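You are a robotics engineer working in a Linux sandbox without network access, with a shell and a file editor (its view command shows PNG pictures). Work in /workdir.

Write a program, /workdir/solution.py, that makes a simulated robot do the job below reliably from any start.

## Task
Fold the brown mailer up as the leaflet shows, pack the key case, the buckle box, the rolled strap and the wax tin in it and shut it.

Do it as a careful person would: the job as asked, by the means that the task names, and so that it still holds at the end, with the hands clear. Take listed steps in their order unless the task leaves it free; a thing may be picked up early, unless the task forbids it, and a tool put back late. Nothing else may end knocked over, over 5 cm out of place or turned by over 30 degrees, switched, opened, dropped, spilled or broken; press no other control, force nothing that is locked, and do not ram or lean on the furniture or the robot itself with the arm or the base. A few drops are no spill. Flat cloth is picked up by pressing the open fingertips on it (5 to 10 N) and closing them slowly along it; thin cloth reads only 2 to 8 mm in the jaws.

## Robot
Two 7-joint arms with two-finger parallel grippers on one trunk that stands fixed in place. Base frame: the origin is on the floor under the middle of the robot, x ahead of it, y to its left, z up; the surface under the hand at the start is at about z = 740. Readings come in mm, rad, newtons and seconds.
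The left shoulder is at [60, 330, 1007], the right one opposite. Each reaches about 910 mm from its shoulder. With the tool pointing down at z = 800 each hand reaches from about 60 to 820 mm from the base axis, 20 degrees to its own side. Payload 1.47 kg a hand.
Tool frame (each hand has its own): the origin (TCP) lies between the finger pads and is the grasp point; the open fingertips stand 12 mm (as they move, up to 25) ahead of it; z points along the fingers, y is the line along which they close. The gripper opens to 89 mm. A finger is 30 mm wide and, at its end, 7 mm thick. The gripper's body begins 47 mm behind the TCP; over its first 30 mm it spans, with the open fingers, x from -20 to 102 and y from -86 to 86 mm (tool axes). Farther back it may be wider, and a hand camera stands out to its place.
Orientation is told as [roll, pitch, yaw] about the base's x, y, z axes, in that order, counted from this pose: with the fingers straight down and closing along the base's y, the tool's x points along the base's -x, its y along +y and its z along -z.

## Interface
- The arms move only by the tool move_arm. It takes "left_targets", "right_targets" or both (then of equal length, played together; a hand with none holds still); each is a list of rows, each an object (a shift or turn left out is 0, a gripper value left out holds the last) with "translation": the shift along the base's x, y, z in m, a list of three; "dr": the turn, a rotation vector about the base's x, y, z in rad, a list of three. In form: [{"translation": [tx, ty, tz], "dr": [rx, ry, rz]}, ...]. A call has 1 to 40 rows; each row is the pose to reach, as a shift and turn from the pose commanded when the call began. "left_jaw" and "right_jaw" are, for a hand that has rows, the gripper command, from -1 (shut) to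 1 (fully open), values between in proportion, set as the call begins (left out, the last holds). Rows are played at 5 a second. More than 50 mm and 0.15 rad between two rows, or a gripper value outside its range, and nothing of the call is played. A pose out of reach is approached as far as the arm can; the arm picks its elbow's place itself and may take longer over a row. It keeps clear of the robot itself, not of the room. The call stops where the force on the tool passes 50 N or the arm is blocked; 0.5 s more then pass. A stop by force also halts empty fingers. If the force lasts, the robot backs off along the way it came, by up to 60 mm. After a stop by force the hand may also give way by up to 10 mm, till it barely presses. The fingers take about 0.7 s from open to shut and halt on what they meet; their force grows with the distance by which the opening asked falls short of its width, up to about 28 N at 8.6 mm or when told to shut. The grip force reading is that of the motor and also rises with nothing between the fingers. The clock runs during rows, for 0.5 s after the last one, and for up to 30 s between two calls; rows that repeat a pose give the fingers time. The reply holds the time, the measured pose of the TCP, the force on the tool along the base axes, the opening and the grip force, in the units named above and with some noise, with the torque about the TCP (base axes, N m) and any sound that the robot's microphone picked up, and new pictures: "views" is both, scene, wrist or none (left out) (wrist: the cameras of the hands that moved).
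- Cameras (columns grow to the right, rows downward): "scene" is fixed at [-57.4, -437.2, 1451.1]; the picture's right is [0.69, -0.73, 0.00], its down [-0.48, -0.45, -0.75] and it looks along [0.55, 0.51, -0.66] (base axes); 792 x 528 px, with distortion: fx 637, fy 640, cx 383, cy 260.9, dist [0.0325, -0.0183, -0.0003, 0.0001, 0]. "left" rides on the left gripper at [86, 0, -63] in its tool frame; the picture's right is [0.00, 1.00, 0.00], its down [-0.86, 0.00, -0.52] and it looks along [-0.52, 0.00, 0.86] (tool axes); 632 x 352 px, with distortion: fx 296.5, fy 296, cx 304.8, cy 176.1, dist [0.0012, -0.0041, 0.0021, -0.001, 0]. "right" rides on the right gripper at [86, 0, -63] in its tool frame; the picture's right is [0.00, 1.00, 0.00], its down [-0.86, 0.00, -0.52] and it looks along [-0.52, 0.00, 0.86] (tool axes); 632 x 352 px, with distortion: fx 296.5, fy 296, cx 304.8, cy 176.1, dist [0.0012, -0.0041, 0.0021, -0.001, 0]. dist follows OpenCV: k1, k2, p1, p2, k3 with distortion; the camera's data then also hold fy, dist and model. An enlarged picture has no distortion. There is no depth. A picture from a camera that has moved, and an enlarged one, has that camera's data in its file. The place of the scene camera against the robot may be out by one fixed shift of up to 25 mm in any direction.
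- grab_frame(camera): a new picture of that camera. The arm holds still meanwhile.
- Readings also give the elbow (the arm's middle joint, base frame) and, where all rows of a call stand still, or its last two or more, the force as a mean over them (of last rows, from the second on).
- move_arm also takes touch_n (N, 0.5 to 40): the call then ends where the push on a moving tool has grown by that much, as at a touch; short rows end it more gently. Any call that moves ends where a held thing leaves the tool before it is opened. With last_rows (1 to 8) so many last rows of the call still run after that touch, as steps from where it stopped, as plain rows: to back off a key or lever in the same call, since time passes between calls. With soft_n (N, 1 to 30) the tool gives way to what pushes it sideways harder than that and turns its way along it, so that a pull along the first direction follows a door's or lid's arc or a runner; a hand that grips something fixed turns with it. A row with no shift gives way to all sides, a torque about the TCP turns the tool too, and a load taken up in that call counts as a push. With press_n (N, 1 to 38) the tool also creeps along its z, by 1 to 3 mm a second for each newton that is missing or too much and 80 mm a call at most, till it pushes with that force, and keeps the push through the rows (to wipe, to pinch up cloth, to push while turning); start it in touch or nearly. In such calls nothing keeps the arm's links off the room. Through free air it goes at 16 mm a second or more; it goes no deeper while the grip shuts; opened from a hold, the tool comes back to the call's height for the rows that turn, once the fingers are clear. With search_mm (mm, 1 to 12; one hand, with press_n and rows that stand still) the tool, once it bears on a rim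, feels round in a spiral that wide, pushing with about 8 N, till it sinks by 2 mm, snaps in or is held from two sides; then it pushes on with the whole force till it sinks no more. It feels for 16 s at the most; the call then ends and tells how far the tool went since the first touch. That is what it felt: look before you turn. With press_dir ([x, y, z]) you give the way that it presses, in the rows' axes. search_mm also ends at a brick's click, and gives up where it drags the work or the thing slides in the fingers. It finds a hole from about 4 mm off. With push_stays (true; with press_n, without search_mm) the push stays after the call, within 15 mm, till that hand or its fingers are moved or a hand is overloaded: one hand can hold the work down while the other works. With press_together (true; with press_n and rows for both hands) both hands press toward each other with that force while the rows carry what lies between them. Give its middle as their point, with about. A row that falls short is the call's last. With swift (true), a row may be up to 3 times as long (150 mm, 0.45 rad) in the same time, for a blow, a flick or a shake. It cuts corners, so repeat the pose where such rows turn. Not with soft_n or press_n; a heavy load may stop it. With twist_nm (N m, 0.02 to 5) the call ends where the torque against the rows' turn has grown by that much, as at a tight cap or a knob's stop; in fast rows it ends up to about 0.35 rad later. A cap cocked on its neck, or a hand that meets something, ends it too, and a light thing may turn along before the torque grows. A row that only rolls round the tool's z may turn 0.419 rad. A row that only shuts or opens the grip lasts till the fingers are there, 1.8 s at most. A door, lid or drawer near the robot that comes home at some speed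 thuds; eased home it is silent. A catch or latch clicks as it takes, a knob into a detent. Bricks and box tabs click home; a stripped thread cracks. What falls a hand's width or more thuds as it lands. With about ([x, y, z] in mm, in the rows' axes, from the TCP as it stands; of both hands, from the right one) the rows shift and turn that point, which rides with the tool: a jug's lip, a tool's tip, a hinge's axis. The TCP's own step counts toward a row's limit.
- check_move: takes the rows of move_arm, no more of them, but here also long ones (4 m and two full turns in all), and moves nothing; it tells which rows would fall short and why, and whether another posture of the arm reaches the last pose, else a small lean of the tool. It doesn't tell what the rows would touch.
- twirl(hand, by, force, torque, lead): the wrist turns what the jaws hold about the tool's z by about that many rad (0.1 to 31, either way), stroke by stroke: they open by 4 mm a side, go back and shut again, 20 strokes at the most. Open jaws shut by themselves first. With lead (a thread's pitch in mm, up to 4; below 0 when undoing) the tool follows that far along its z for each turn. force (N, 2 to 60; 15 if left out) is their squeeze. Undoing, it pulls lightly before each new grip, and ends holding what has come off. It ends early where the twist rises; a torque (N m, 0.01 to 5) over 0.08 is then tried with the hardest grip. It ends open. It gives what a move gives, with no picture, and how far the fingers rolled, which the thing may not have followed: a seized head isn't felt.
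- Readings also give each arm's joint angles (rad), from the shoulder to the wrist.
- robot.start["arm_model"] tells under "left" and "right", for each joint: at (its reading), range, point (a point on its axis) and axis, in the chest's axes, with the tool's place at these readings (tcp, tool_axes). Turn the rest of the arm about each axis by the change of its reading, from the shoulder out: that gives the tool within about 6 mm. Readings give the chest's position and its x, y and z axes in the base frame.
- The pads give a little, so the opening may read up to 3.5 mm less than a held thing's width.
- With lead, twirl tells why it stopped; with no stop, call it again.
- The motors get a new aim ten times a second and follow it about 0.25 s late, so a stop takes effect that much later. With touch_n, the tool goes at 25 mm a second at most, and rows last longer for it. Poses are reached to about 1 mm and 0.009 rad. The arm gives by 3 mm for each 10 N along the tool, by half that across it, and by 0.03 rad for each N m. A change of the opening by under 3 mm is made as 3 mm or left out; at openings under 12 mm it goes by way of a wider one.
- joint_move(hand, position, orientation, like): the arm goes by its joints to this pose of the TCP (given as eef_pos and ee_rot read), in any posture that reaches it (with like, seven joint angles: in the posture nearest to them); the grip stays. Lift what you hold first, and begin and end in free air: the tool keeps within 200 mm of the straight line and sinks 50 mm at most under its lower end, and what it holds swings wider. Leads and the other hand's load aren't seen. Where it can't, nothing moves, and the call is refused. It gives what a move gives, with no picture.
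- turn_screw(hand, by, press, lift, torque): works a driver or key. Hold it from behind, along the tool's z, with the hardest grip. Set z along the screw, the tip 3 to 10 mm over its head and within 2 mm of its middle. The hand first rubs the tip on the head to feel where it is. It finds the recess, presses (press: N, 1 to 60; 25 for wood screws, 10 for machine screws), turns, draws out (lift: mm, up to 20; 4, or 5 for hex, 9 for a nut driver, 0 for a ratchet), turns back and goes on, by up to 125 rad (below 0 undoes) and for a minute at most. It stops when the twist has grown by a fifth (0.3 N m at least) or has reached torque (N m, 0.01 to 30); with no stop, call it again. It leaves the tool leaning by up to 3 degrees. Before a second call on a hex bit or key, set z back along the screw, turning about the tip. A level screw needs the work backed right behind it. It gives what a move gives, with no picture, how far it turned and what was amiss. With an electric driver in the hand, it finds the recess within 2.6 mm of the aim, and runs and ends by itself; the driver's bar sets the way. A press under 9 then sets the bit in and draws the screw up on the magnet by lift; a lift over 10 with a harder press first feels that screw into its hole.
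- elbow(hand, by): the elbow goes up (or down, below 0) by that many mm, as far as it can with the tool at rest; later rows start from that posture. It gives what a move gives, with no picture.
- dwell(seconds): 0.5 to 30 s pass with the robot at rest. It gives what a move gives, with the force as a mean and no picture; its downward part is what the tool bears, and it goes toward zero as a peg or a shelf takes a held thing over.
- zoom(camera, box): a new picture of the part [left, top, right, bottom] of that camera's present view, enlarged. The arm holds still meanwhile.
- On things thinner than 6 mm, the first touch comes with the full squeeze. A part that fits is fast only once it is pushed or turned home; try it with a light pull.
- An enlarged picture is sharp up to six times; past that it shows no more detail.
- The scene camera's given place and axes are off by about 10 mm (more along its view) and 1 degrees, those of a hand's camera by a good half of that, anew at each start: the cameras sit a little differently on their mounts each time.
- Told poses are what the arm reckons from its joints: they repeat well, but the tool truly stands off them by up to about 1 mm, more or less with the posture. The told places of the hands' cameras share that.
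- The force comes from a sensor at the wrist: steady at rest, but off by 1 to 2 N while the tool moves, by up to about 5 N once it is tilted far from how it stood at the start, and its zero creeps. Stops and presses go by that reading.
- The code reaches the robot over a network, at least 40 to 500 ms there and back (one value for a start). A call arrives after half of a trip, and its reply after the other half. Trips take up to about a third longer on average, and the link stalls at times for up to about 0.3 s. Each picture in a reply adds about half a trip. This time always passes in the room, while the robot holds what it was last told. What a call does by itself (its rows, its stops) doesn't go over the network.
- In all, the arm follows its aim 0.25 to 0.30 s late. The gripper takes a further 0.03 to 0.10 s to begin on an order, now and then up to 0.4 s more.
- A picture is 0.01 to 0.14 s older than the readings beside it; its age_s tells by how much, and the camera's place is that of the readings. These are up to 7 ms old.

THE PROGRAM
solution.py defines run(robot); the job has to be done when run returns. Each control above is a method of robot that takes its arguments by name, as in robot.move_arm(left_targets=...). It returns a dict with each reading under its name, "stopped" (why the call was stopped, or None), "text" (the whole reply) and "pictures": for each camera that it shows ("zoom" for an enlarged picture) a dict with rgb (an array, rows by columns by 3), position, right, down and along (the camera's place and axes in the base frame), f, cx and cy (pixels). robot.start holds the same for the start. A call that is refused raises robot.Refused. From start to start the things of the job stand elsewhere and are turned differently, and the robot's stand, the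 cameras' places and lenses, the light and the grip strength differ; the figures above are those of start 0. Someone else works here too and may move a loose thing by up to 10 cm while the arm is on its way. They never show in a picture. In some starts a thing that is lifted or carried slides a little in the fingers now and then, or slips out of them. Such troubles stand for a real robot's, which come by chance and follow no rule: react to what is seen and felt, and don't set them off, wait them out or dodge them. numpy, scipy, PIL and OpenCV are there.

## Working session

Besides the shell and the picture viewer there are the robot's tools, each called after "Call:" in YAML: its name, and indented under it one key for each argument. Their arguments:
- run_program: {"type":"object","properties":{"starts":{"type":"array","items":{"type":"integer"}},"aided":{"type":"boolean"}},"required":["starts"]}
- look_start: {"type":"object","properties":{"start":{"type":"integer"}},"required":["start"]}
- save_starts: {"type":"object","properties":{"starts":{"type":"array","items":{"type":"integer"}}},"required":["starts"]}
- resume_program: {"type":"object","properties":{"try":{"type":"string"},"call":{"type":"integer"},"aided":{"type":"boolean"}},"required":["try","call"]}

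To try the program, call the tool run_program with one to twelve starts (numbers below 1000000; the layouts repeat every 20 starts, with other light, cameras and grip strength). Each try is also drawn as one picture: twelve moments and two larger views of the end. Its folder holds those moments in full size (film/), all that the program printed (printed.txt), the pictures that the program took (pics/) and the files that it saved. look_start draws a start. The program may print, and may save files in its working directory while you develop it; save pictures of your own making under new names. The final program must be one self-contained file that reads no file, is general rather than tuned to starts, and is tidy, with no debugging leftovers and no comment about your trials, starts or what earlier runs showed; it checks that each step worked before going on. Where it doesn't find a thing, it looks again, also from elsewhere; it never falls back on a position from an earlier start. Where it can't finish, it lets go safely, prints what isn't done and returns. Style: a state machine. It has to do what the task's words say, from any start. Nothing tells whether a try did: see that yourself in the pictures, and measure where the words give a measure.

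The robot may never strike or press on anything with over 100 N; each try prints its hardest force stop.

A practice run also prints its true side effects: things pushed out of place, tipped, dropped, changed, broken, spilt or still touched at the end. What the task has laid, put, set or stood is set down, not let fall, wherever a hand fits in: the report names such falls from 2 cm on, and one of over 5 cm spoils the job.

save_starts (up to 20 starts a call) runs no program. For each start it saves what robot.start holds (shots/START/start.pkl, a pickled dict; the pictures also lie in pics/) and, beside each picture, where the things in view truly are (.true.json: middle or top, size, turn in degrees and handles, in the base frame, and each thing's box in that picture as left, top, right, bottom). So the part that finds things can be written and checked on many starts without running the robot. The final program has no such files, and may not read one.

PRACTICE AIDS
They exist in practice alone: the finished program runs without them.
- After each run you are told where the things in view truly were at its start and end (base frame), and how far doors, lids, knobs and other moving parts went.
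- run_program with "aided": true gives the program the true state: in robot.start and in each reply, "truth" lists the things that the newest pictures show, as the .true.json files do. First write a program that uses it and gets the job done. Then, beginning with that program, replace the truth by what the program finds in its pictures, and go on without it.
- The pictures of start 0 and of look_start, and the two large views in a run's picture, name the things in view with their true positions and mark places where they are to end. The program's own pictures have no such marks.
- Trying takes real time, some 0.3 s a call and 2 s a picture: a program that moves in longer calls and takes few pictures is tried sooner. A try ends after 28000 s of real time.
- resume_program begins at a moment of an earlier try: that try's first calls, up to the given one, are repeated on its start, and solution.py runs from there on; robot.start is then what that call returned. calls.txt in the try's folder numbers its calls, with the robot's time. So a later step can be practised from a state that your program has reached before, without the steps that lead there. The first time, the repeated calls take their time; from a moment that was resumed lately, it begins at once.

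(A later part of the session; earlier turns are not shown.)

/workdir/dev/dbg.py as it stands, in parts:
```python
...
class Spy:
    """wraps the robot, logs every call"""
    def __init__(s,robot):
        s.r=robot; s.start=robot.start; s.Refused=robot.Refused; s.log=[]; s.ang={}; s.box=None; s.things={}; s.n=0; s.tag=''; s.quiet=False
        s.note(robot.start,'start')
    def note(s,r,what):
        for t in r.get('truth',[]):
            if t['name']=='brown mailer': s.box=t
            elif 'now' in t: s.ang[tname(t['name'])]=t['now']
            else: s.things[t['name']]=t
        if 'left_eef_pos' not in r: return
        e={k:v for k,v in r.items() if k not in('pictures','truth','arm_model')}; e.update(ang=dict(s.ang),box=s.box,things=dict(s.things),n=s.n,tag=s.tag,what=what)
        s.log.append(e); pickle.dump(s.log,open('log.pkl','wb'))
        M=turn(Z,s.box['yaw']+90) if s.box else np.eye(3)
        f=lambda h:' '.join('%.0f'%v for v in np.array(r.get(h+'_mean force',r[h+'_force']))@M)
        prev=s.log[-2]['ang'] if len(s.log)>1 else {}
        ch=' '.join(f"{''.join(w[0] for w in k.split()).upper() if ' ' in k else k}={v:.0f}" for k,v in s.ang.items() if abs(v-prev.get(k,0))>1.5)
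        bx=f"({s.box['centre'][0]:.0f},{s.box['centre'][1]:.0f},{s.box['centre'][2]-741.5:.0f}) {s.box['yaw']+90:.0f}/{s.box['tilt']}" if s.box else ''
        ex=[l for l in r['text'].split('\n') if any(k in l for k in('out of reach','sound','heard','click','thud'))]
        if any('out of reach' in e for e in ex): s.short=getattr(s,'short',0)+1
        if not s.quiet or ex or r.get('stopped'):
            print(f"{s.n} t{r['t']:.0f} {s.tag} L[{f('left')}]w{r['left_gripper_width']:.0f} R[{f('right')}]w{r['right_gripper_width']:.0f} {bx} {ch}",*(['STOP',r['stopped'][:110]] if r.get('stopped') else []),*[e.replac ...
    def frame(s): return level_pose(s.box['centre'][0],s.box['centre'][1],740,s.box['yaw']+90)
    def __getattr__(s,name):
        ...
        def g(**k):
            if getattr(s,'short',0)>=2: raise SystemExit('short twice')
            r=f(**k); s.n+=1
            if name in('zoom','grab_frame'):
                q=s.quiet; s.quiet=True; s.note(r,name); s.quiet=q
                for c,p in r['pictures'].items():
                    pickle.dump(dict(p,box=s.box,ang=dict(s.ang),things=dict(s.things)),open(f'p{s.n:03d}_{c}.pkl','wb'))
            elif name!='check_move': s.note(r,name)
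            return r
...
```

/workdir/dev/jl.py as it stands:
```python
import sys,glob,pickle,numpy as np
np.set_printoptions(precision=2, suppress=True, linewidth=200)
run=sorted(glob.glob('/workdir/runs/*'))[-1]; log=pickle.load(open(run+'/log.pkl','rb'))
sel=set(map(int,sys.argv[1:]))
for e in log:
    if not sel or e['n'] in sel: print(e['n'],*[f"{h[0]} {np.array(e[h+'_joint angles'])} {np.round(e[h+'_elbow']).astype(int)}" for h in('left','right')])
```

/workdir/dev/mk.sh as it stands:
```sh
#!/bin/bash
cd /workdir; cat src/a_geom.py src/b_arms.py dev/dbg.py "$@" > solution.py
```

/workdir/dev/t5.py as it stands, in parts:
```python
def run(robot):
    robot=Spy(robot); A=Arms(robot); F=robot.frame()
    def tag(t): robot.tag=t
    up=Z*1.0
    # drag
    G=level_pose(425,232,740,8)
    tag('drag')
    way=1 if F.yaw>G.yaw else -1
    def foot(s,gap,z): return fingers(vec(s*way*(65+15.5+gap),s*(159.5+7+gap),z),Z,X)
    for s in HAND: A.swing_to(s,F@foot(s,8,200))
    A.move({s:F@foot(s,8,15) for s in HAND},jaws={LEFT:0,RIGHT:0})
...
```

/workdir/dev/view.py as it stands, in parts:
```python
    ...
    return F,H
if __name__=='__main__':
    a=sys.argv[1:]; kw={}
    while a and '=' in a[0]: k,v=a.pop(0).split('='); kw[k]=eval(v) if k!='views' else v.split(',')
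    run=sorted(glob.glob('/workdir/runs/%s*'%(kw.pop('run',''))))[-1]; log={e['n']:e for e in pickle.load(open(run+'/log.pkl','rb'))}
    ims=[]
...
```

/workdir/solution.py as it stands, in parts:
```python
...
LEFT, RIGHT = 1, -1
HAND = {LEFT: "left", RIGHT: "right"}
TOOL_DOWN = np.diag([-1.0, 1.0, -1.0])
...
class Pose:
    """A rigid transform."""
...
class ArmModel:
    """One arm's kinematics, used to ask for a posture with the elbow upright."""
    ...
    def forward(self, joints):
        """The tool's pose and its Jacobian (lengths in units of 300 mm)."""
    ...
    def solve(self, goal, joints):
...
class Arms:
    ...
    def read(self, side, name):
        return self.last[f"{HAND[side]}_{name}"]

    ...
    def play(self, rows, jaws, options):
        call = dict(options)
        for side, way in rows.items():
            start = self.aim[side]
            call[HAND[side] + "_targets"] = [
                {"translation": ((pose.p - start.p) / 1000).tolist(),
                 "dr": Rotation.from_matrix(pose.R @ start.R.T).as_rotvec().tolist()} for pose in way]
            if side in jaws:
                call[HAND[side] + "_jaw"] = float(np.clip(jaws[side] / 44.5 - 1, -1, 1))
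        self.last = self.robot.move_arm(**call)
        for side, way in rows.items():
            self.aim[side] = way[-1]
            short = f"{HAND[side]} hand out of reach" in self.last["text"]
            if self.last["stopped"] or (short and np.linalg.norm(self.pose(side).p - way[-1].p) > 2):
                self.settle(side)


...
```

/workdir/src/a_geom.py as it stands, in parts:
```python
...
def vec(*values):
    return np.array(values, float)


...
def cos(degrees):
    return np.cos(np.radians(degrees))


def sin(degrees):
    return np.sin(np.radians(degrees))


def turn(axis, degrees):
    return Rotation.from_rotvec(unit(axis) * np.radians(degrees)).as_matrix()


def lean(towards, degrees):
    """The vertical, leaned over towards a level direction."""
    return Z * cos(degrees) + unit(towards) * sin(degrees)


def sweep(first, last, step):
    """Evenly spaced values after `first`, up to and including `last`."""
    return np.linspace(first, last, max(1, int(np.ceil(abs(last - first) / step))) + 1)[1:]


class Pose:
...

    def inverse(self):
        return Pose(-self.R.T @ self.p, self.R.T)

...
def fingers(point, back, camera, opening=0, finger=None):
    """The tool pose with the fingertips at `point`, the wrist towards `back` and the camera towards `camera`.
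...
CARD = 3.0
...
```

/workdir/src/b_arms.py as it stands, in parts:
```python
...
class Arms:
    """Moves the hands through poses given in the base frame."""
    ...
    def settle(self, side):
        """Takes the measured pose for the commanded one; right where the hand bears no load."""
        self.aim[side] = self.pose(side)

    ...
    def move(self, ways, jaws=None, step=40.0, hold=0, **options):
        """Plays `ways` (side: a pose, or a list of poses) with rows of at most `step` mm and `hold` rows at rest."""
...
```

```bash
cd /workdir; python3 - <<'EOF'
s=open('dev/dbg.py').read()
s=s.replace("s.tag=''; s.quiet=False","s.tag=''; s.quiet=False; s.short=0")
s=s.replace("s.short=getattr(s,'short',0)+1","s.short+=1").replace("getattr(s,'short',0)>=2: raise SystemExit('short twice')","s.short>=2: raise RuntimeError('short twice')")
s=s.replace("    def frame(s): return","    def frame(s,guess=None):\n        if guess is not None and hasattr(s.r,'fake'): return guess\n        return")
open('dev/dbg.py','w').write(s)
s=open('dev/t5.py').read()
s=s.replace("    F=robot.frame()\n    for s in HAND","    F=robot.frame(G)\n    for s in HAND")
open('dev/t5.py','w').write(s)
EOF
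cat > dev/fake.py <<'EOF'
import sys,pickle,json,glob,os
G={}; exec(open('/workdir/solution.py').read(),G); globals().update({k:v for k,v in G.items() if k[:2]!='__'})
class Fake:
    fake=True
    class Refused(Exception): pass
    def __init__(s,n,log=None):
        s.start=pickle.load(open(f'/workdir/shots/{n}/start.pkl','rb')); D={}
        for f in glob.glob(f'/workdir/shots/{n}/pics/*.true.json'):
            for t in json.load(open(f))['things']: D[t['name']]=t
        s.start['truth']=list(D.values()); s.r=dict(s.start); s.r.pop('pictures')
        if log:
            e=log; s.r.update({k:v for k,v in e.items() if k in s.r}); s.r['truth']=[e['box']]+list(e['things'].values())+[dict(name=k,now=v) for k,v in e['ang'].items()]
        s.m={h:ArmModel(s.start,h) for h in HAND}; s.q={h:np.array(s.r[HAND[h]+'_joint angles']) for h in HAND}
        s.start.update(s.r); s.cmd={h:Pose(s.r[HAND[h]+'_eef_pos'],Rotation.from_euler('xyz',s.r[HAND[h]+'_ee_rot']).as_matrix()@TOOL_DOWN) for h in HAND}; s.trace=[]
    def reply(s,text=''):
        for h in HAND:
            n=HAND[h]; s.r[n+'_eef_pos']=s.cmd[h].p.tolist(); s.r[n+'_ee_rot']=Rotation.from_matrix(s.cmd[h].R@TOOL_DOWN).as_euler('xyz').tolist(); s.r[n+'_joint angles']=s.q[h].tolist()
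        s.r['text']=text; return dict(s.r)
    def ik(s,h,goal):
        m=s.m[h]; q=s.q[h]
        for i in range(25):
            t,J=m.forward(q); e=np.append((goal.p-t.p)/300,Rotation.from_matrix(goal.R@t.R.T).as_rotvec())
            if np.linalg.norm(e)<1e-3: break
            d=J.T@np.linalg.solve(J@J.T+1e-3*np.eye(6),e); q=np.clip(q+d*min(1,.2/np.abs(d).max()),m.range[:,0],m.range[:,1])
        s.q[h]=q; return 300*np.linalg.norm(e)
    def move_arm(s,**k):
        text=''
        for h in HAND:
            rows=k.get(HAND[h]+'_targets')
            if not rows: continue
            assert len(rows)<=40; p0=s.cmd[h]; prev=p0; n=len(rows)
            if HAND[h]+'_jaw' in k: s.r[HAND[h]+'_gripper_width']=(k[HAND[h]+'_jaw']+1)*44.5
            for i,r in enumerate(rows):
                g=Pose(p0.p+1000*np.array(r['translation']),Rotation.from_rotvec(r['dr']).as_matrix()@p0.R)
                assert np.linalg.norm(g.p-prev.p)<=50 and Rotation.from_matrix(g.R@prev.R.T).magnitude()<=.15,(i,g.p-prev.p,Rotation.from_matrix(g.R@prev.R.T).magnitude()); prev=g
                e=s.ik(h,g); s.trace.append((h,s.q[h].copy()))
                if e>3 and not text: text=f"{HAND[h]} hand out of reach row {i} by {e:.0f} q={np.round(s.q[h],2).tolist()}"
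            s.cmd[h]=prev
        s.r['t']+=n*.2+.7
        return s.reply(text)
    def joint_move(s,hand,position,orientation,like):
        h=LEFT if hand=='left' else RIGHT; s.q[h]=np.array(like); s.cmd[h]=Pose(position,Rotation.from_euler('xyz',orientation).as_matrix()@TOOL_DOWN); e=s.ik(h,s.cmd[h]); s.r['t']+=6
        return s.reply(f'{hand} hand out of reach {e:.0f}' if e>3 else '')
    def dwell(s,seconds): s.r['t']+=seconds; return s.reply()
    def zoom(s,**k): return dict(s.reply(),pictures={})
    grab_frame=zoom
if __name__=='__main__':
    log=None
    if len(sys.argv)>3: log={e['n']:e for e in pickle.load(open(sorted(glob.glob('/workdir/runs/%s*'%sys.argv[2]))[-1]+'/log.pkl','rb'))}[int(sys.argv[3])]
    os.makedirs('/workdir/fake',exist_ok=True); os.chdir('/workdir/fake')
    f=Fake(int(sys.argv[1]),log)
    oi=Spy.__init__
    def ni(s,r): oi(s,r); s.quiet=True; s.short=-5
    Spy.__init__=ni
    G['run'](f)
    for h in HAND:
        Q=np.array([q for k,q in f.trace if k==h])
        if len(Q): print(HAND[h],'min',np.round(Q.min(0),1).tolist(),'max',np.round(Q.max(0),1).tolist())
    print('t',round(f.r['t']))
EOF
dev/mk.sh dev/t5.py; python3 dev/fake.py 11
```

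```text
0 t0  L[0 0 0]w89 R[0 0 0]w89 (425,232,-0) -17/0 
left min [-0.3, -0.5, -0.0, 2.1, -0.0, 0.4, -0.6] max [-0.1, 0.4, 0.1, 3.0, 0.4, 1.2, 0.6]
right min [0.6, 0.3, -0.2, 1.5, -0.1, 0.3, 0.6] max [1.3, 0.8, 0.2, 1.9, 0.5, 1.1, 2.6]
t 54
```

Call:
run_program:
  starts: [11]
  aided: true

```text
start 11: the program ran to its end; ended at 47 s after 18 calls; force stops 0; side effects: mailer is still touched; picture: runs/024_start11/film.png
truly, at the start (base frame, mm): brown mailer middle [425.0, 232.0, 741.0], turned -107.0 degrees; key case middle [456.0, -230.0, 758.0], turned 82.0 degrees; brown mailer inside top [428.0, 231.0, 743.0], turned -107.0 degrees; buckle box middle [547.0, -245.0, 759.0], turned 82.0 degrees; rolled strap middle [560.0, -149.0, 759.0], turned 82.0 degrees; wax tin middle [470.0, -130.0, 758.0], turned 82.0 degrees; spares board middle [513.0, -195.0, 744.0], turned 82.0 degrees; brown mailer back wall middle [516.0, 203.0, 741.0], turned to -0.0 degrees (shut 90.0, open 0.0); brown mailer right outer wall middle [384.0, 103.0, 741.0], turned to 0.0 degrees (shut 90.0, open 0.0); brown mailer front wall middle [334.0, 261.0, 741.0], turned to 0.0 degrees (shut 90.0, open 0.0); brown mailer right back ear middle [476.0, 81.0, 741.0], turned to 0.0 degrees (shut 90.0, open 0.0); brown mailer right front ear middle [296.0, 138.0, 741.0], turned to -0.0 degrees (shut 90.0, open 0.0); brown mailer right wall top middle [374.0, 70.0, 741.0], turned to 0.0 degrees (shut 90.0, open 0.0); brown mailer left outer wall middle [465.0, 361.0, 741.0], turned to 0.0 degrees (shut 90.0, open 0.0); brown mailer right inner wall middle [363.0, 37.0, 741.0], turned to 0.0 degrees (shut 90.0, open 0.0); brown mailer left back ear middle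 [553.0, 326.0, 741.0], turned to 0.0 degrees (shut 90.0, open 0.0)
truly, at the end (base frame, mm): brown mailer middle [434.0, 233.0, 741.0], turned -82.0 degrees; key case middle [456.0, -230.0, 758.0], turned 82.0 degrees; brown mailer inside top [438.0, 234.0, 743.0], turned -82.0 degrees; buckle box middle [547.0, -245.0, 759.0], turned 82.0 degrees; rolled strap middle [560.0, -149.0, 759.0], turned 82.0 degrees; wax tin middle [470.0, -130.0, 758.0], turned 82.0 degrees; brown mailer back wall middle [529.0, 247.0, 741.0], turned to 0.0 degrees (shut 90.0, open 0.0); brown mailer front wall middle [340.0, 220.0, 742.0], turned to 0.8 degrees (shut 90.0, open 0.0); brown mailer left outer wall middle [415.0, 367.0, 742.0], turned to 0.0 degrees (shut 90.0, open 0.0); brown mailer left back ear middle [509.0, 374.0, 742.0], turned to 0.0 degrees (shut 90.0, open 0.0); brown mailer right front ear middle [359.0, 93.0, 742.0], turned to 0.0 degrees (shut 90.0, open 0.0); brown mailer left wall top middle [410.0, 402.0, 742.0], turned to -0.0 degrees (shut 90.0, open 0.0); brown mailer right outer wall middle [453.0, 100.0, 742.0], turned to 0.0 degrees (shut 90.0, open 0.0); brown mailer left front ear middle [323.0, 347.0, 742.0], turned to 0.1 degrees (shut 90.0, open 0.0); brown mailer right back ear middle [546.0, 120.0, 742.0], turned to 0.2 degrees (shut 90.0, open 0.0); brown mailer lid middle [622.0, 260.0, 741.0], turned to -0.0 degrees (shut 90.0, open 0.0)
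truly, parts that move: brown mailer back wall turns from 90 (shut) to 0 (open) degrees: -0 at the start, -0 to -0 on the way, 0 at the end; brown mailer right outer wall turns from 90 (shut) to 0 (open) degrees: 0 at the start, 0 to 0 on the way, 0 at the end; brown mailer front wall turns from 90 (shut) to 0 (open) degrees: 0 at the start, 0 to 0.8 on the way, 0.8 at the end; brown mailer right back ear turns from 90 (shut) to 0 (open) degrees: 0 at the start, 0 to 0.2 on the way, 0.2 at the end; brown mailer right front ear turns from 90 (shut) to 0 (open) degrees: -0 at the start, -0 to -0 on the way, 0 at the end; brown mailer right wall top turns from 90 (shut) to 0 (open) degrees: 0 at the start, 0 to 0 on the way, -0 at the end; brown mailer left outer wall turns from 90 (shut) to 0 (open) degrees: 0 at the start, 0 to 0.1 on the way, 0 at the end; brown mailer right inner wall turns from 90 (shut) to 0 (open) degrees: 0 at the start, 0 to 0 on the way, -0 at the end
0 t0  L[0 0 0]w89 R[0 0 0]w89 (425,232,-0) -17/0 
1 t3 drag L[-0 -1 -0]w89 R[0 -0 0]w89 (425,232,-0) -17/0 
2 t8 drag L[-0 -0 0]w89 R[-0 -0 0]w89 (425,232,-0) -17/0 
3 t9 drag L[0 -1 -0]w0 R[0 0 0]w0 (425,232,-0) -17/0 
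4 t12 drag L[-3 1 5]w0 R[1 -0 2]w0 (425,232,-0) -17/0 
5 t14 drag L[2 -0 5]w0 R[-2 -1 3]w0 (426,232,0) 7/0 
6 t16 drag L[-0 -0 0]w0 R[-0 -0 -0]w0 (426,232,0) 7/0 
7 t19 FW L[-1 -0 -1]w0 R[-0 0 -0]w30 (426,232,0) 7/0 
8 t20 FW L[-0 -0 0]w0 R[-0 -0 0]w30 (426,232,0) 7/0 
9 t22 FW L[-7 1 20]w0 R[-0 -0 0]w30 (426,232,-0) 7/0 
10 t24 FW L[-8 1 25]w0 R[-1 -3 5]w30 (426,232,-0) 7/0 
11 t26 FW L[-5 1 22]w0 R[-7 -2 5]w32 (430,233,-0) 7/0 
12 t28 FW L[-0 0 1]w0 R[-0 -0 0]w30 (434,233,-0) 8/0  STOP stopped in row 7 (right hand): the held thing left the tool; the commanded pose is now the measured one
13 t32 FW L[-0 -0 1]w0 R[-0 0 0]w30 (434,233,-0) 8/0 
14 t34 FW L[-0 -0 1]w0 R[-0 0 0]w30 (434,233,-0) 8/0 
15 t36 FW L[-0 -0 1]w0 R[-0 0 0]w30 (434,233,-0) 8/0 
16 t37 FW L[-0 -0 1]w0 R[-0 0 0]w30 (434,233,-0) 8/0 
17 t44 FW L[-0 -0 1]w0 R[-0 0 0]w30 (434,233,-0) 8/0 
18 t47 FW L[-1 -0 1]w0 R[-0 -0 0]w30 (434,233,-0) 8/0
```

```bash
cd /workdir; python3 dev/jl.py 1 2 4 6 8 12 16
```

```text
1 l [-0.26 -0.42 -0.02  2.46 -0.01  1.11 -0.57] [ -10  312 1296] r [ 1.68 -0.78 -1.16  2.08 -0.7   1.47 -2.39] [ 129 -514 1231]
2 l [-0.26 -0.42 -0.02  2.46 -0.01  1.11 -0.57] [ -10  313 1296] r [ 0.79  0.25 -0.05  1.74  0.01  1.15  1.04] [ 148 -245 1278]
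4 l [-0.23  0.05 -0.02  2.69 -0.01  0.4  -0.54] [ 125  346 1297] r [ 0.75  0.54  0.01  1.93 -0.01  0.67  1.07] [ 203 -195 1231]
6 l [-0.23 -0.47  0.    2.95 -0.    0.66 -0.09] [ -24  310 1292] r [ 0.63  0.67  0.1   1.51 -0.07  0.97  0.61] [ 237 -195 1204]
8 l [-0.1   0.39  0.09  2.15  0.43  1.07  0.51] [ 219  341 1259] r [ 1.26  0.57 -0.13  1.85  0.02  0.69  2.57] [ 129 -140 1225]
12 l [-0.1   0.41  0.09  2.15  0.43  1.05  0.5 ] [ 223  342 1256] r [ 1.22  0.62 -0.13  1.79  0.03  0.71  2.52] [ 139 -133 1215]
16 l [-0.1   0.41  0.09  2.15  0.43  1.05  0.5 ] [ 223  342 1256] r [0.76 0.62 0.19 1.87 0.46 0.33 1.91] [ 206 -177 1216]
```

```bash
cd /workdir; cat > dev/t6.py <<'EOF'
def run(robot):
    robot=Spy(robot); A=Arms(robot); F=robot.frame()
    def tag(t): robot.tag=t
    tag('FW')
    hold=fingers(vec(15,15,CARD),lean(vec(1,0.8,0),33),vec(1,0.8,0))
    W=50; y=-30
    def pad(x,z,tilt=0,back=5): return F@fingers(vec(x,y,z),turn(X,tilt)@lean(-X,back),-Y,W,-X)
    A.move({LEFT:F@hold+Z*60,RIGHT:pad(-134,60)},jaws={RIGHT:W})
    A.move({LEFT:F@hold+Z*14,RIGHT:pad(-134,12)})
    A.move({LEFT:[F@hold+Z*4,F@hold+Z*-10-F.R[:,0]*11],RIGHT:[pad(-134,6),pad(-134,-2)]},step=4,hold=2)
    A.move({RIGHT:pad(-114,-2)},step=4,hold=2)
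    A.aim[RIGHT]=pad(-126,-2)
    def edge(a,drop=0): return pad(-64-62*cos(a),62*sin(a)-drop)
    A.move({RIGHT:[edge(a) for a in sweep(0,36,2)]},step=2.5,press_n=12,press_dir=F.R[:,0].tolist())
    if robot.ang['front']<15 and not hasattr(robot.r,'fake'): return
    A.move({RIGHT:[edge(a,np.interp(a,[50,85],[0,14])) for a in sweep(36,85,4)]},hold=2)
    A.settle(RIGHT); F=robot.frame()
    def face(a): return pad(-64-48*cos(a)-1.5*sin(a),1.5+48*sin(a)-1.5*cos(a),np.interp(a,[90,140],[0,25]))
    for a0,a1 in((90,120),(120,140),(140,155)):
        A.move({RIGHT:[face(a) for a in sweep(a0,a1,5)]},hold=2)
    A.dwell(6)
    A.move({RIGHT:[face(a) for a in sweep(155,75,8)]+[face(75)+Z*40]},hold=2)
EOF
dev/mk.sh dev/t6.py; python3 dev/fake.py 11 024 6
```

```text
0 t16  L[-0 -0 0]w0 R[-0 -0 -0]w0 (426,232,0) 7/0 Traceback (most recent call last):
  File "/workdir/dev/fake.py", line 55, in <module>
    G['run'](f)
    ~~~~~~~~^^^
  File "<string>", line 331, in run
TypeError: unsupported operand type(s) for -: 'Pose' and 'float'
```

Call:
resume_program:
  try: "024_start11"
  call: 6
  aided: true

```text
start 11: the program crashed; ended at 20 s after 2 calls; force stops 0; side effects: none; picture: runs/025_start11/film.png
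truly, at the start (base frame, mm): brown mailer middle [425.0, 232.0, 741.0], turned -107.0 degrees; key case middle [456.0, -230.0, 758.0], turned 82.0 degrees; brown mailer inside top [428.0, 231.0, 743.0], turned -107.0 degrees; buckle box middle [547.0, -245.0, 759.0], turned 82.0 degrees; rolled strap middle [560.0, -149.0, 759.0], turned 82.0 degrees; wax tin middle [470.0, -130.0, 758.0], turned 82.0 degrees; spares board middle [513.0, -195.0, 744.0], turned 82.0 degrees; brown mailer back wall middle [516.0, 203.0, 741.0], turned to -0.0 degrees (shut 90.0, open 0.0); brown mailer right outer wall middle [384.0, 103.0, 741.0], turned to 0.0 degrees (shut 90.0, open 0.0); brown mailer front wall middle [334.0, 261.0, 741.0], turned to 0.0 degrees (shut 90.0, open 0.0); brown mailer right back ear middle [476.0, 81.0, 741.0], turned to 0.0 degrees (shut 90.0, open 0.0); brown mailer right front ear middle [296.0, 138.0, 741.0], turned to -0.0 degrees (shut 90.0, open 0.0); brown mailer right wall top middle [374.0, 70.0, 741.0], turned to 0.0 degrees (shut 90.0, open 0.0); brown mailer left outer wall middle [465.0, 361.0, 741.0], turned to 0.0 degrees (shut 90.0, open 0.0); brown mailer right inner wall middle [363.0, 37.0, 741.0], turned to 0.0 degrees (shut 90.0, open 0.0); brown mailer left back ear middle [553.0, 326.0, 741.0], turned to 0.0 degrees (shut 90.0, open 0.0)
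truly, at the end (base frame, mm): brown mailer middle [426.0, 232.0, 742.0], turned -83.0 degrees; key case middle [456.0, -230.0, 758.0], turned 82.0 degrees; brown mailer inside top [430.0, 232.0, 743.0], turned -83.0 degrees; buckle box middle [547.0, -245.0, 759.0], turned 82.0 degrees; rolled strap middle [560.0, -149.0, 759.0], turned 82.0 degrees; wax tin middle [470.0, -130.0, 758.0], turned 82.0 degrees; brown mailer front wall middle [331.0, 220.0, 742.0], turned to -0.0 degrees (shut 90.0, open 0.0); brown mailer back wall middle [521.0, 244.0, 741.0], turned to -0.0 degrees (shut 90.0, open 0.0); brown mailer right front ear middle [349.0, 93.0, 742.0], turned to 0.0 degrees (shut 90.0, open 0.0); brown mailer left outer wall middle [409.0, 366.0, 742.0], turned to 0.0 degrees (shut 90.0, open 0.0); brown mailer left back ear middle [503.0, 371.0, 742.0], turned to 0.0 degrees (shut 90.0, open 0.0); brown mailer left wall top middle [404.0, 400.0, 742.0], turned to 0.0 degrees (shut 90.0, open 0.0); brown mailer right outer wall middle [443.0, 98.0, 742.0], turned to 0.0 degrees (shut 90.0, open 0.0); brown mailer left front ear middle [316.0, 348.0, 742.0], turned to 0.0 degrees (shut 90.0, open 0.0); brown mailer lid middle [614.0, 256.0, 742.0], turned to 0.0 degrees (shut 90.0, open 0.0); brown mailer right back ear middle [536.0, 116.0, 742.0], turned to 0.0 degrees (shut 90.0, open 0.0)
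truly, parts that move: brown mailer back wall turns from 90 (shut) to 0 (open) degrees: -0 at the start, -0 to -0 on the way, -0 at the end; brown mailer right outer wall turns from 90 (shut) to 0 (open) degrees: 0 at the start, 0 to 0 on the way, 0 at the end; brown mailer front wall turns from 90 (shut) to 0 (open) degrees: 0 at the start, 0 to 0 on the way, -0 at the end; brown mailer right back ear turns from 90 (shut) to 0 (open) degrees: 0 at the start, 0 to 0 on the way, 0 at the end; brown mailer right front ear turns from 90 (shut) to 0 (open) degrees: -0 at the start, -0 to -0 on the way, 0 at the end; brown mailer right wall top turns from 90 (shut) to 0 (open) degrees: 0 at the start, 0 to 0 on the way, -0 at the end; brown mailer left outer wall turns from 90 (shut) to 0 (open) degrees: 0 at the start, 0 to 0 on the way, 0 at the end; brown mailer right inner wall turns from 90 (shut) to 0 (open) degrees: 0 at the start, 0 to 0 on the way, -0 at the end
0 t16  L[-0 -0 0]w0 R[-0 -0 -0]w0 (426,232,0) 7/0 
1 t19 FW L[0 -0 -0]w0 R[0 -0 -0]w50 (426,232,0) 7/0 
2 t20 FW L[-0 -1 -0]w0 R[-0 -0 0]w50 (426,232,0) 7/0 
Traceback (most recent call last):
  File "solution.py", line 331, in run
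    A.move({LEFT:[F@hold+Z*4,F@hold+Z*-10-F.R[:,0]*11],RIGHT:[pad(-134,6),pad(-134,-2)]},step=4,hold=2)
                             ~~~~~~~~~~~~^~~~~~~~~~~~
TypeError: unsupported operand type(s) for -: 'Pose' and 'float'
```

```bash
cd /workdir; python3 - <<'EOF'
s=open('src/a_geom.py').read()
s=s.replace('''    def inverse(self):''','''    def __sub__(self, shift):
        return Pose(self.p - shift, self.R)

    def inverse(self):''')
open('src/a_geom.py','w').write(s)
EOF
dev/mk.sh dev/t6.py; python3 dev/fake.py 11 024 6
```

```text
0 t16  L[-0 -0 0]w0 R[-0 -0 -0]w0 (426,232,0) 7/0 
left min [-0.2, -0.4, 0.0, 2.1, 0.0, 0.7, -0.0] max [-0.1, 0.4, 0.1, 2.9, 0.4, 1.2, 0.5]
right min [0.7, 0.5, -0.2, 1.6, -0.1, 0.3, 0.8] max [1.3, 0.7, 0.2, 1.9, 0.4, 0.9, 2.6]
t 48
```

Call:
resume_program:
  try: "024_start11"
  call: 6
  aided: true

```text
start 11: the program ran to its end; ended at 45 s after 11 calls; force stops 0; side effects: mailer is still touched; picture: runs/026_start11/film.png
truly, at the start (base frame, mm): brown mailer middle [425.0, 232.0, 741.0], turned -107.0 degrees; key case middle [456.0, -230.0, 758.0], turned 82.0 degrees; brown mailer inside top [428.0, 231.0, 743.0], turned -107.0 degrees; buckle box middle [547.0, -245.0, 759.0], turned 82.0 degrees; rolled strap middle [560.0, -149.0, 759.0], turned 82.0 degrees; wax tin middle [470.0, -130.0, 758.0], turned 82.0 degrees; spares board middle [513.0, -195.0, 744.0], turned 82.0 degrees; brown mailer back wall middle [516.0, 203.0, 741.0], turned to -0.0 degrees (shut 90.0, open 0.0); brown mailer right outer wall middle [384.0, 103.0, 741.0], turned to 0.0 degrees (shut 90.0, open 0.0); brown mailer front wall middle [334.0, 261.0, 741.0], turned to 0.0 degrees (shut 90.0, open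 0.0); brown mailer right back ear middle [476.0, 81.0, 741.0], turned to 0.0 degrees (shut 90.0, open 0.0); brown mailer right front ear middle [296.0, 138.0, 741.0], turned to -0.0 degrees (shut 90.0, open 0.0); brown mailer right wall top middle [374.0, 70.0, 741.0], turned to 0.0 degrees (shut 90.0, open 0.0); brown mailer left outer wall middle [465.0, 361.0, 741.0], turned to 0.0 degrees (shut 90.0, open 0.0); brown mailer right inner wall middle [363.0, 37.0, 741.0], turned to 0.0 degrees (shut 90.0, open 0.0); brown mailer left back ear middle [553.0, 326.0, 741.0], turned to 0.0 degrees (shut 90.0, open 0.0)
truly, at the end (base frame, mm): brown mailer middle [428.0, 232.0, 741.0], turned -82.0 degrees; key case middle [456.0, -230.0, 758.0], turned 82.0 degrees; brown mailer inside top [432.0, 233.0, 743.0], turned -82.0 degrees; buckle box middle [547.0, -245.0, 759.0], turned 82.0 degrees; rolled strap middle [560.0, -149.0, 759.0], turned 82.0 degrees; wax tin middle [470.0, -130.0, 758.0], turned 82.0 degrees; brown mailer back wall middle [523.0, 245.0, 741.0], turned to 0.0 degrees (shut 90.0, open 0.0); brown mailer left outer wall middle [410.0, 366.0, 742.0], turned to 0.0 degrees (shut 90.0, open 0.0); brown mailer front wall middle [334.0, 220.0, 742.0], turned to 1.2 degrees (shut 90.0, open 0.0); brown mailer left back ear middle [505.0, 372.0, 742.0], turned to 0.0 degrees (shut 90.0, open 0.0); brown mailer left wall top middle [406.0, 401.0, 742.0], turned to -0.0 degrees (shut 90.0, open 0.0); brown mailer right front ear middle [352.0, 92.0, 742.0], turned to 0.0 degrees (shut 90.0, open 0.0); brown mailer right outer wall middle [446.0, 98.0, 741.0], turned to 0.0 degrees (shut 90.0, open 0.0); brown mailer left front ear middle [318.0, 347.0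, 742.0], turned to 0.0 degrees (shut 90.0, open 0.0); brown mailer lid middle [616.0, 257.0, 741.0], turned to -0.0 degrees (shut 90.0, open 0.0); brown mailer right back ear middle [538.0, 117.0, 742.0], turned to 0.0 degrees (shut 90.0, open 0.0)
truly, parts that move: brown mailer back wall turns from 90 (shut) to 0 (open) degrees: -0 at the start, -0 to -0 on the way, 0 at the end; brown mailer right outer wall turns from 90 (shut) to 0 (open) degrees: 0 at the start, 0 to 0 on the way, 0 at the end; brown mailer front wall turns from 90 (shut) to 0 (open) degrees: 0 at the start, 0 to 1.2 on the way, 1.2 at the end; brown mailer right back ear turns from 90 (shut) to 0 (open) degrees: 0 at the start, 0 to 0 on the way, 0 at the end; brown mailer right front ear turns from 90 (shut) to 0 (open) degrees: -0 at the start, -0 to -0 on the way, 0 at the end; brown mailer right wall top turns from 90 (shut) to 0 (open) degrees: 0 at the start, 0 to 0 on the way, 0 at the end; brown mailer left outer wall turns from 90 (shut) to 0 (open) degrees: 0 at the start, 0 to 0 on the way, 0 at the end; brown mailer right inner wall turns from 90 (shut) to 0 (open) degrees: 0 at the start, 0 to 0 on the way, -0 at the end
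0 t16  L[-0 -0 0]w0 R[-0 -0 -0]w0 (426,232,0) 7/0 
1 t19 FW L[-0 -1 -0]w0 R[0 0 0]w50 (426,232,0) 7/0 
2 t20 FW L[-0 -0 0]w0 R[-0 -0 0]w50 (426,232,0) 7/0 
3 t22 FW L[2 1 37]w0 R[-0 0 0]w50 (426,232,-0) 7/0 
4 t25 FW L[3 2 36]w0 R[-15 -6 6]w53 (426,232,-0) 7/0 
5 t26 FW L[-1 -0 2]w0 R[-1 -1 0]w50 (428,232,-0) 7/0  STOP stopped in row 4 (right hand): the held thing left the tool; the commanded pose is now the measured one
6 t30 FW L[-1 -0 4]w0 R[-0 -0 0]w50 (428,232,-0) 8/0 
7 t32 FW L[-1 -0 4]w0 R[-0 0 -0]w50 (428,232,-0) 8/0 
8 t34 FW L[-1 -0 4]w0 R[-0 0 0]w50 (428,232,-0) 8/0 
9 t35 FW L[-1 -0 3]w0 R[-0 -0 0]w50 (428,232,-0) 8/0 
10 t42 FW L[-1 -0 4]w0 R[-0 -0 0]w50 (428,232,-0) 8/0 
11 t45 FW L[-1 -0 3]w0 R[-0 0 0]w50 (428,232,-0) 8/0
```

```bash
cd /workdir; ls; ls dev src runs; cat src/a_geom.py
```

```text
dev
fake
pics
runs
shots
solution.py
src
start0
dev:
dbg.py
fake.py
gv.py
jl.py
lib0.py
mk.sh
ortho.py
over.py
t1.py
t2.py
t3.py
t4.py
t5.py
t6.py
view.py

runs:
002_start2
003_start4
004_start2
005_start2
006_start2
007_start2
008_start2
009_start2
010_start2
011_start2
012_start2
013_start2
014_start2
015_start2
016_start2
017_start2
018_start2
019_start2
020_start2
021_start2
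022_start11
023_start11
024_start11
025_start11
026_start11

src:
a_geom.py
b_arms.py
import cv2
import numpy as np
from scipy.spatial.transform import Rotation

# ---------------------------------------------------------------- geometry
# Lengths are in mm and angles in degrees unless a name says otherwise.

X, Y, Z = np.eye(3)
LEFT, RIGHT = 1, -1
HAND = {LEFT: "left", RIGHT: "right"}
TOOL_DOWN = np.diag([-1.0, 1.0, -1.0])


def vec(*values):
    return np.array(values, float)


def unit(v):
    return np.asarray(v, float) / np.linalg.norm(v)


def cos(degrees):
    return np.cos(np.radians(degrees))


def sin(degrees):
    return np.sin(np.radians(degrees))


def turn(axis, degrees):
    return Rotation.from_rotvec(unit(axis) * np.radians(degrees)).as_matrix()


def lean(towards, degrees):
    """The vertical, leaned over towards a level direction."""
    return Z * cos(degrees) + unit(towards) * sin(degrees)


def sweep(first, last, step):
    """Evenly spaced values after `first`, up to and including `last`."""
    return np.linspace(first, last, max(1, int(np.ceil(abs(last - first) / step))) + 1)[1:]


class Pose:
    """A rigid transform."""

    def __init__(self, p=(0, 0, 0), R=np.eye(3)):
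        self.p, self.R = np.array(p, float), R

    def __matmul__(self, other):
        return Pose(self.p + self.R @ other.p, self.R @ other.R)

    def __call__(self, points):
        return np.asarray(points, float) @ self.R.T + self.p

    def __add__(self, shift):
        return Pose(self.p + shift, self.R)

    def __sub__(self, shift):
        return Pose(self.p - shift, self.R)

    def inverse(self):
        return Pose(-self.R.T @ self.p, self.R.T)

    @property
    def yaw(self):
        return np.degrees(np.arctan2(self.R[1, 0], self.R[0, 0]))


def level_pose(x, y, z, yaw):
    return Pose((x, y, z), turn(Z, yaw))


def tip_reach(opening):
    """How far the fingertips stand ahead of the TCP."""
    return np.interp(opening, [0, 20, 30, 45, 60, 70, 80, 89], [24.6, 25.4, 25.1, 23.7, 21.2, 18.9, 15.8, 12.2])


def fingers(point, back, camera, opening=0, finger=None):
    """The tool pose with the fingertips at `point`, the wrist towards `back` and the camera towards `camera`.

    `point` is midway between the tips or, where `finger` gives a direction, the inner edge of the tip on that side.
    """
    z = -unit(back)
    x = unit(camera - (camera @ z) * z)
    y = np.cross(z, x)
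    across = 0 if finger is None else np.sign(finger @ y) * opening / 2
    return Pose(point - y * across - z * tip_reach(opening), np.column_stack([x, y, z]))


# ---------------------------------------------------------------- the mailer
# Its frame lies on the table under the middle of its floor, X towards the lid and Y to the left.

CARD = 3.0


def both_sides(half):
    return half + [(x, -y) for x, y in reversed(half)]


def blank_panels():
    """name: (parent, outward direction, distance of the crease from the middle, outline in the flat blank)"""
    panels = {
        "floor": (None, None, 0, both_sides([(-64, 103), (64, 103)])),
        "front": ("floor", -X, 64, both_sides([(-64, 99.7), (-126, 99.7), (-126, 10.5), (-119, 7.8), (-115.5, 1)])),
        "back": ("floor", X, 64, both_sides([(64, 99.7), (127, 99.7)])),
        "lid": ("back", X, 127, both_sides([(127, 92), (252, 92)])),
        "tuck": ("lid", X, 252, both_sides([(252, 87), (286, 87), (294.5, 85.3), (301.5, 80.5), (306.3, 73.5),
                                            (308, 65)])),
    }
    ear = [(66.5, 100), (66.5, 156), (70, 159.5), (108.5, 159.5), (122, 134), (124, 100)]
    wing = [(128.5, 92), (131, 100), (135.5, 109), (143, 118), (153, 127), (166, 135.5), (182, 145.5),
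            (225, 145.5), (244, 92)]
    for side, name in HAND.items():
        def flap(parent, crease, outline, way=1):
            return parent, side * Y, crease, [(x * way, y * side) for x, y in outline]
        panels[name + " front ear"] = flap("front", 100, ear, -1)
        panels[name + " back ear"] = flap("back", 100, ear)
        panels[name + " wing"] = flap("lid", 92, wing)
        panels[name + " outer"] = flap("floor", 103, [(-65, 103), (-65, 166), (65, 166), (65, 103)])
        panels[name + " top"] = flap(name + " outer", 166, [(-61.5, 166), (-61.5, 173), (61.5, 173), (61.5, 166)])
        panels[name + " inner"] = flap(name + " top", 173, [(-61.5, 173), (-58.5, 233.3), (58.5, 233.3), (61.5, 173)])
    return panels


PANELS = blank_panels()


def folded(name, angles):
    """Where a panel's points go, from their place in the flat blank, with the creases at these angles."""
    parent, outward, crease, _ = PANELS[name]
    if parent is None:
        return Pose()
    R = turn(np.cross(outward, Z), angles.get(name, 0.0))
    pivot = outward * crease + Z * CARD / 2
    return folded(parent, angles) @ Pose(pivot - R @ pivot, R)
```

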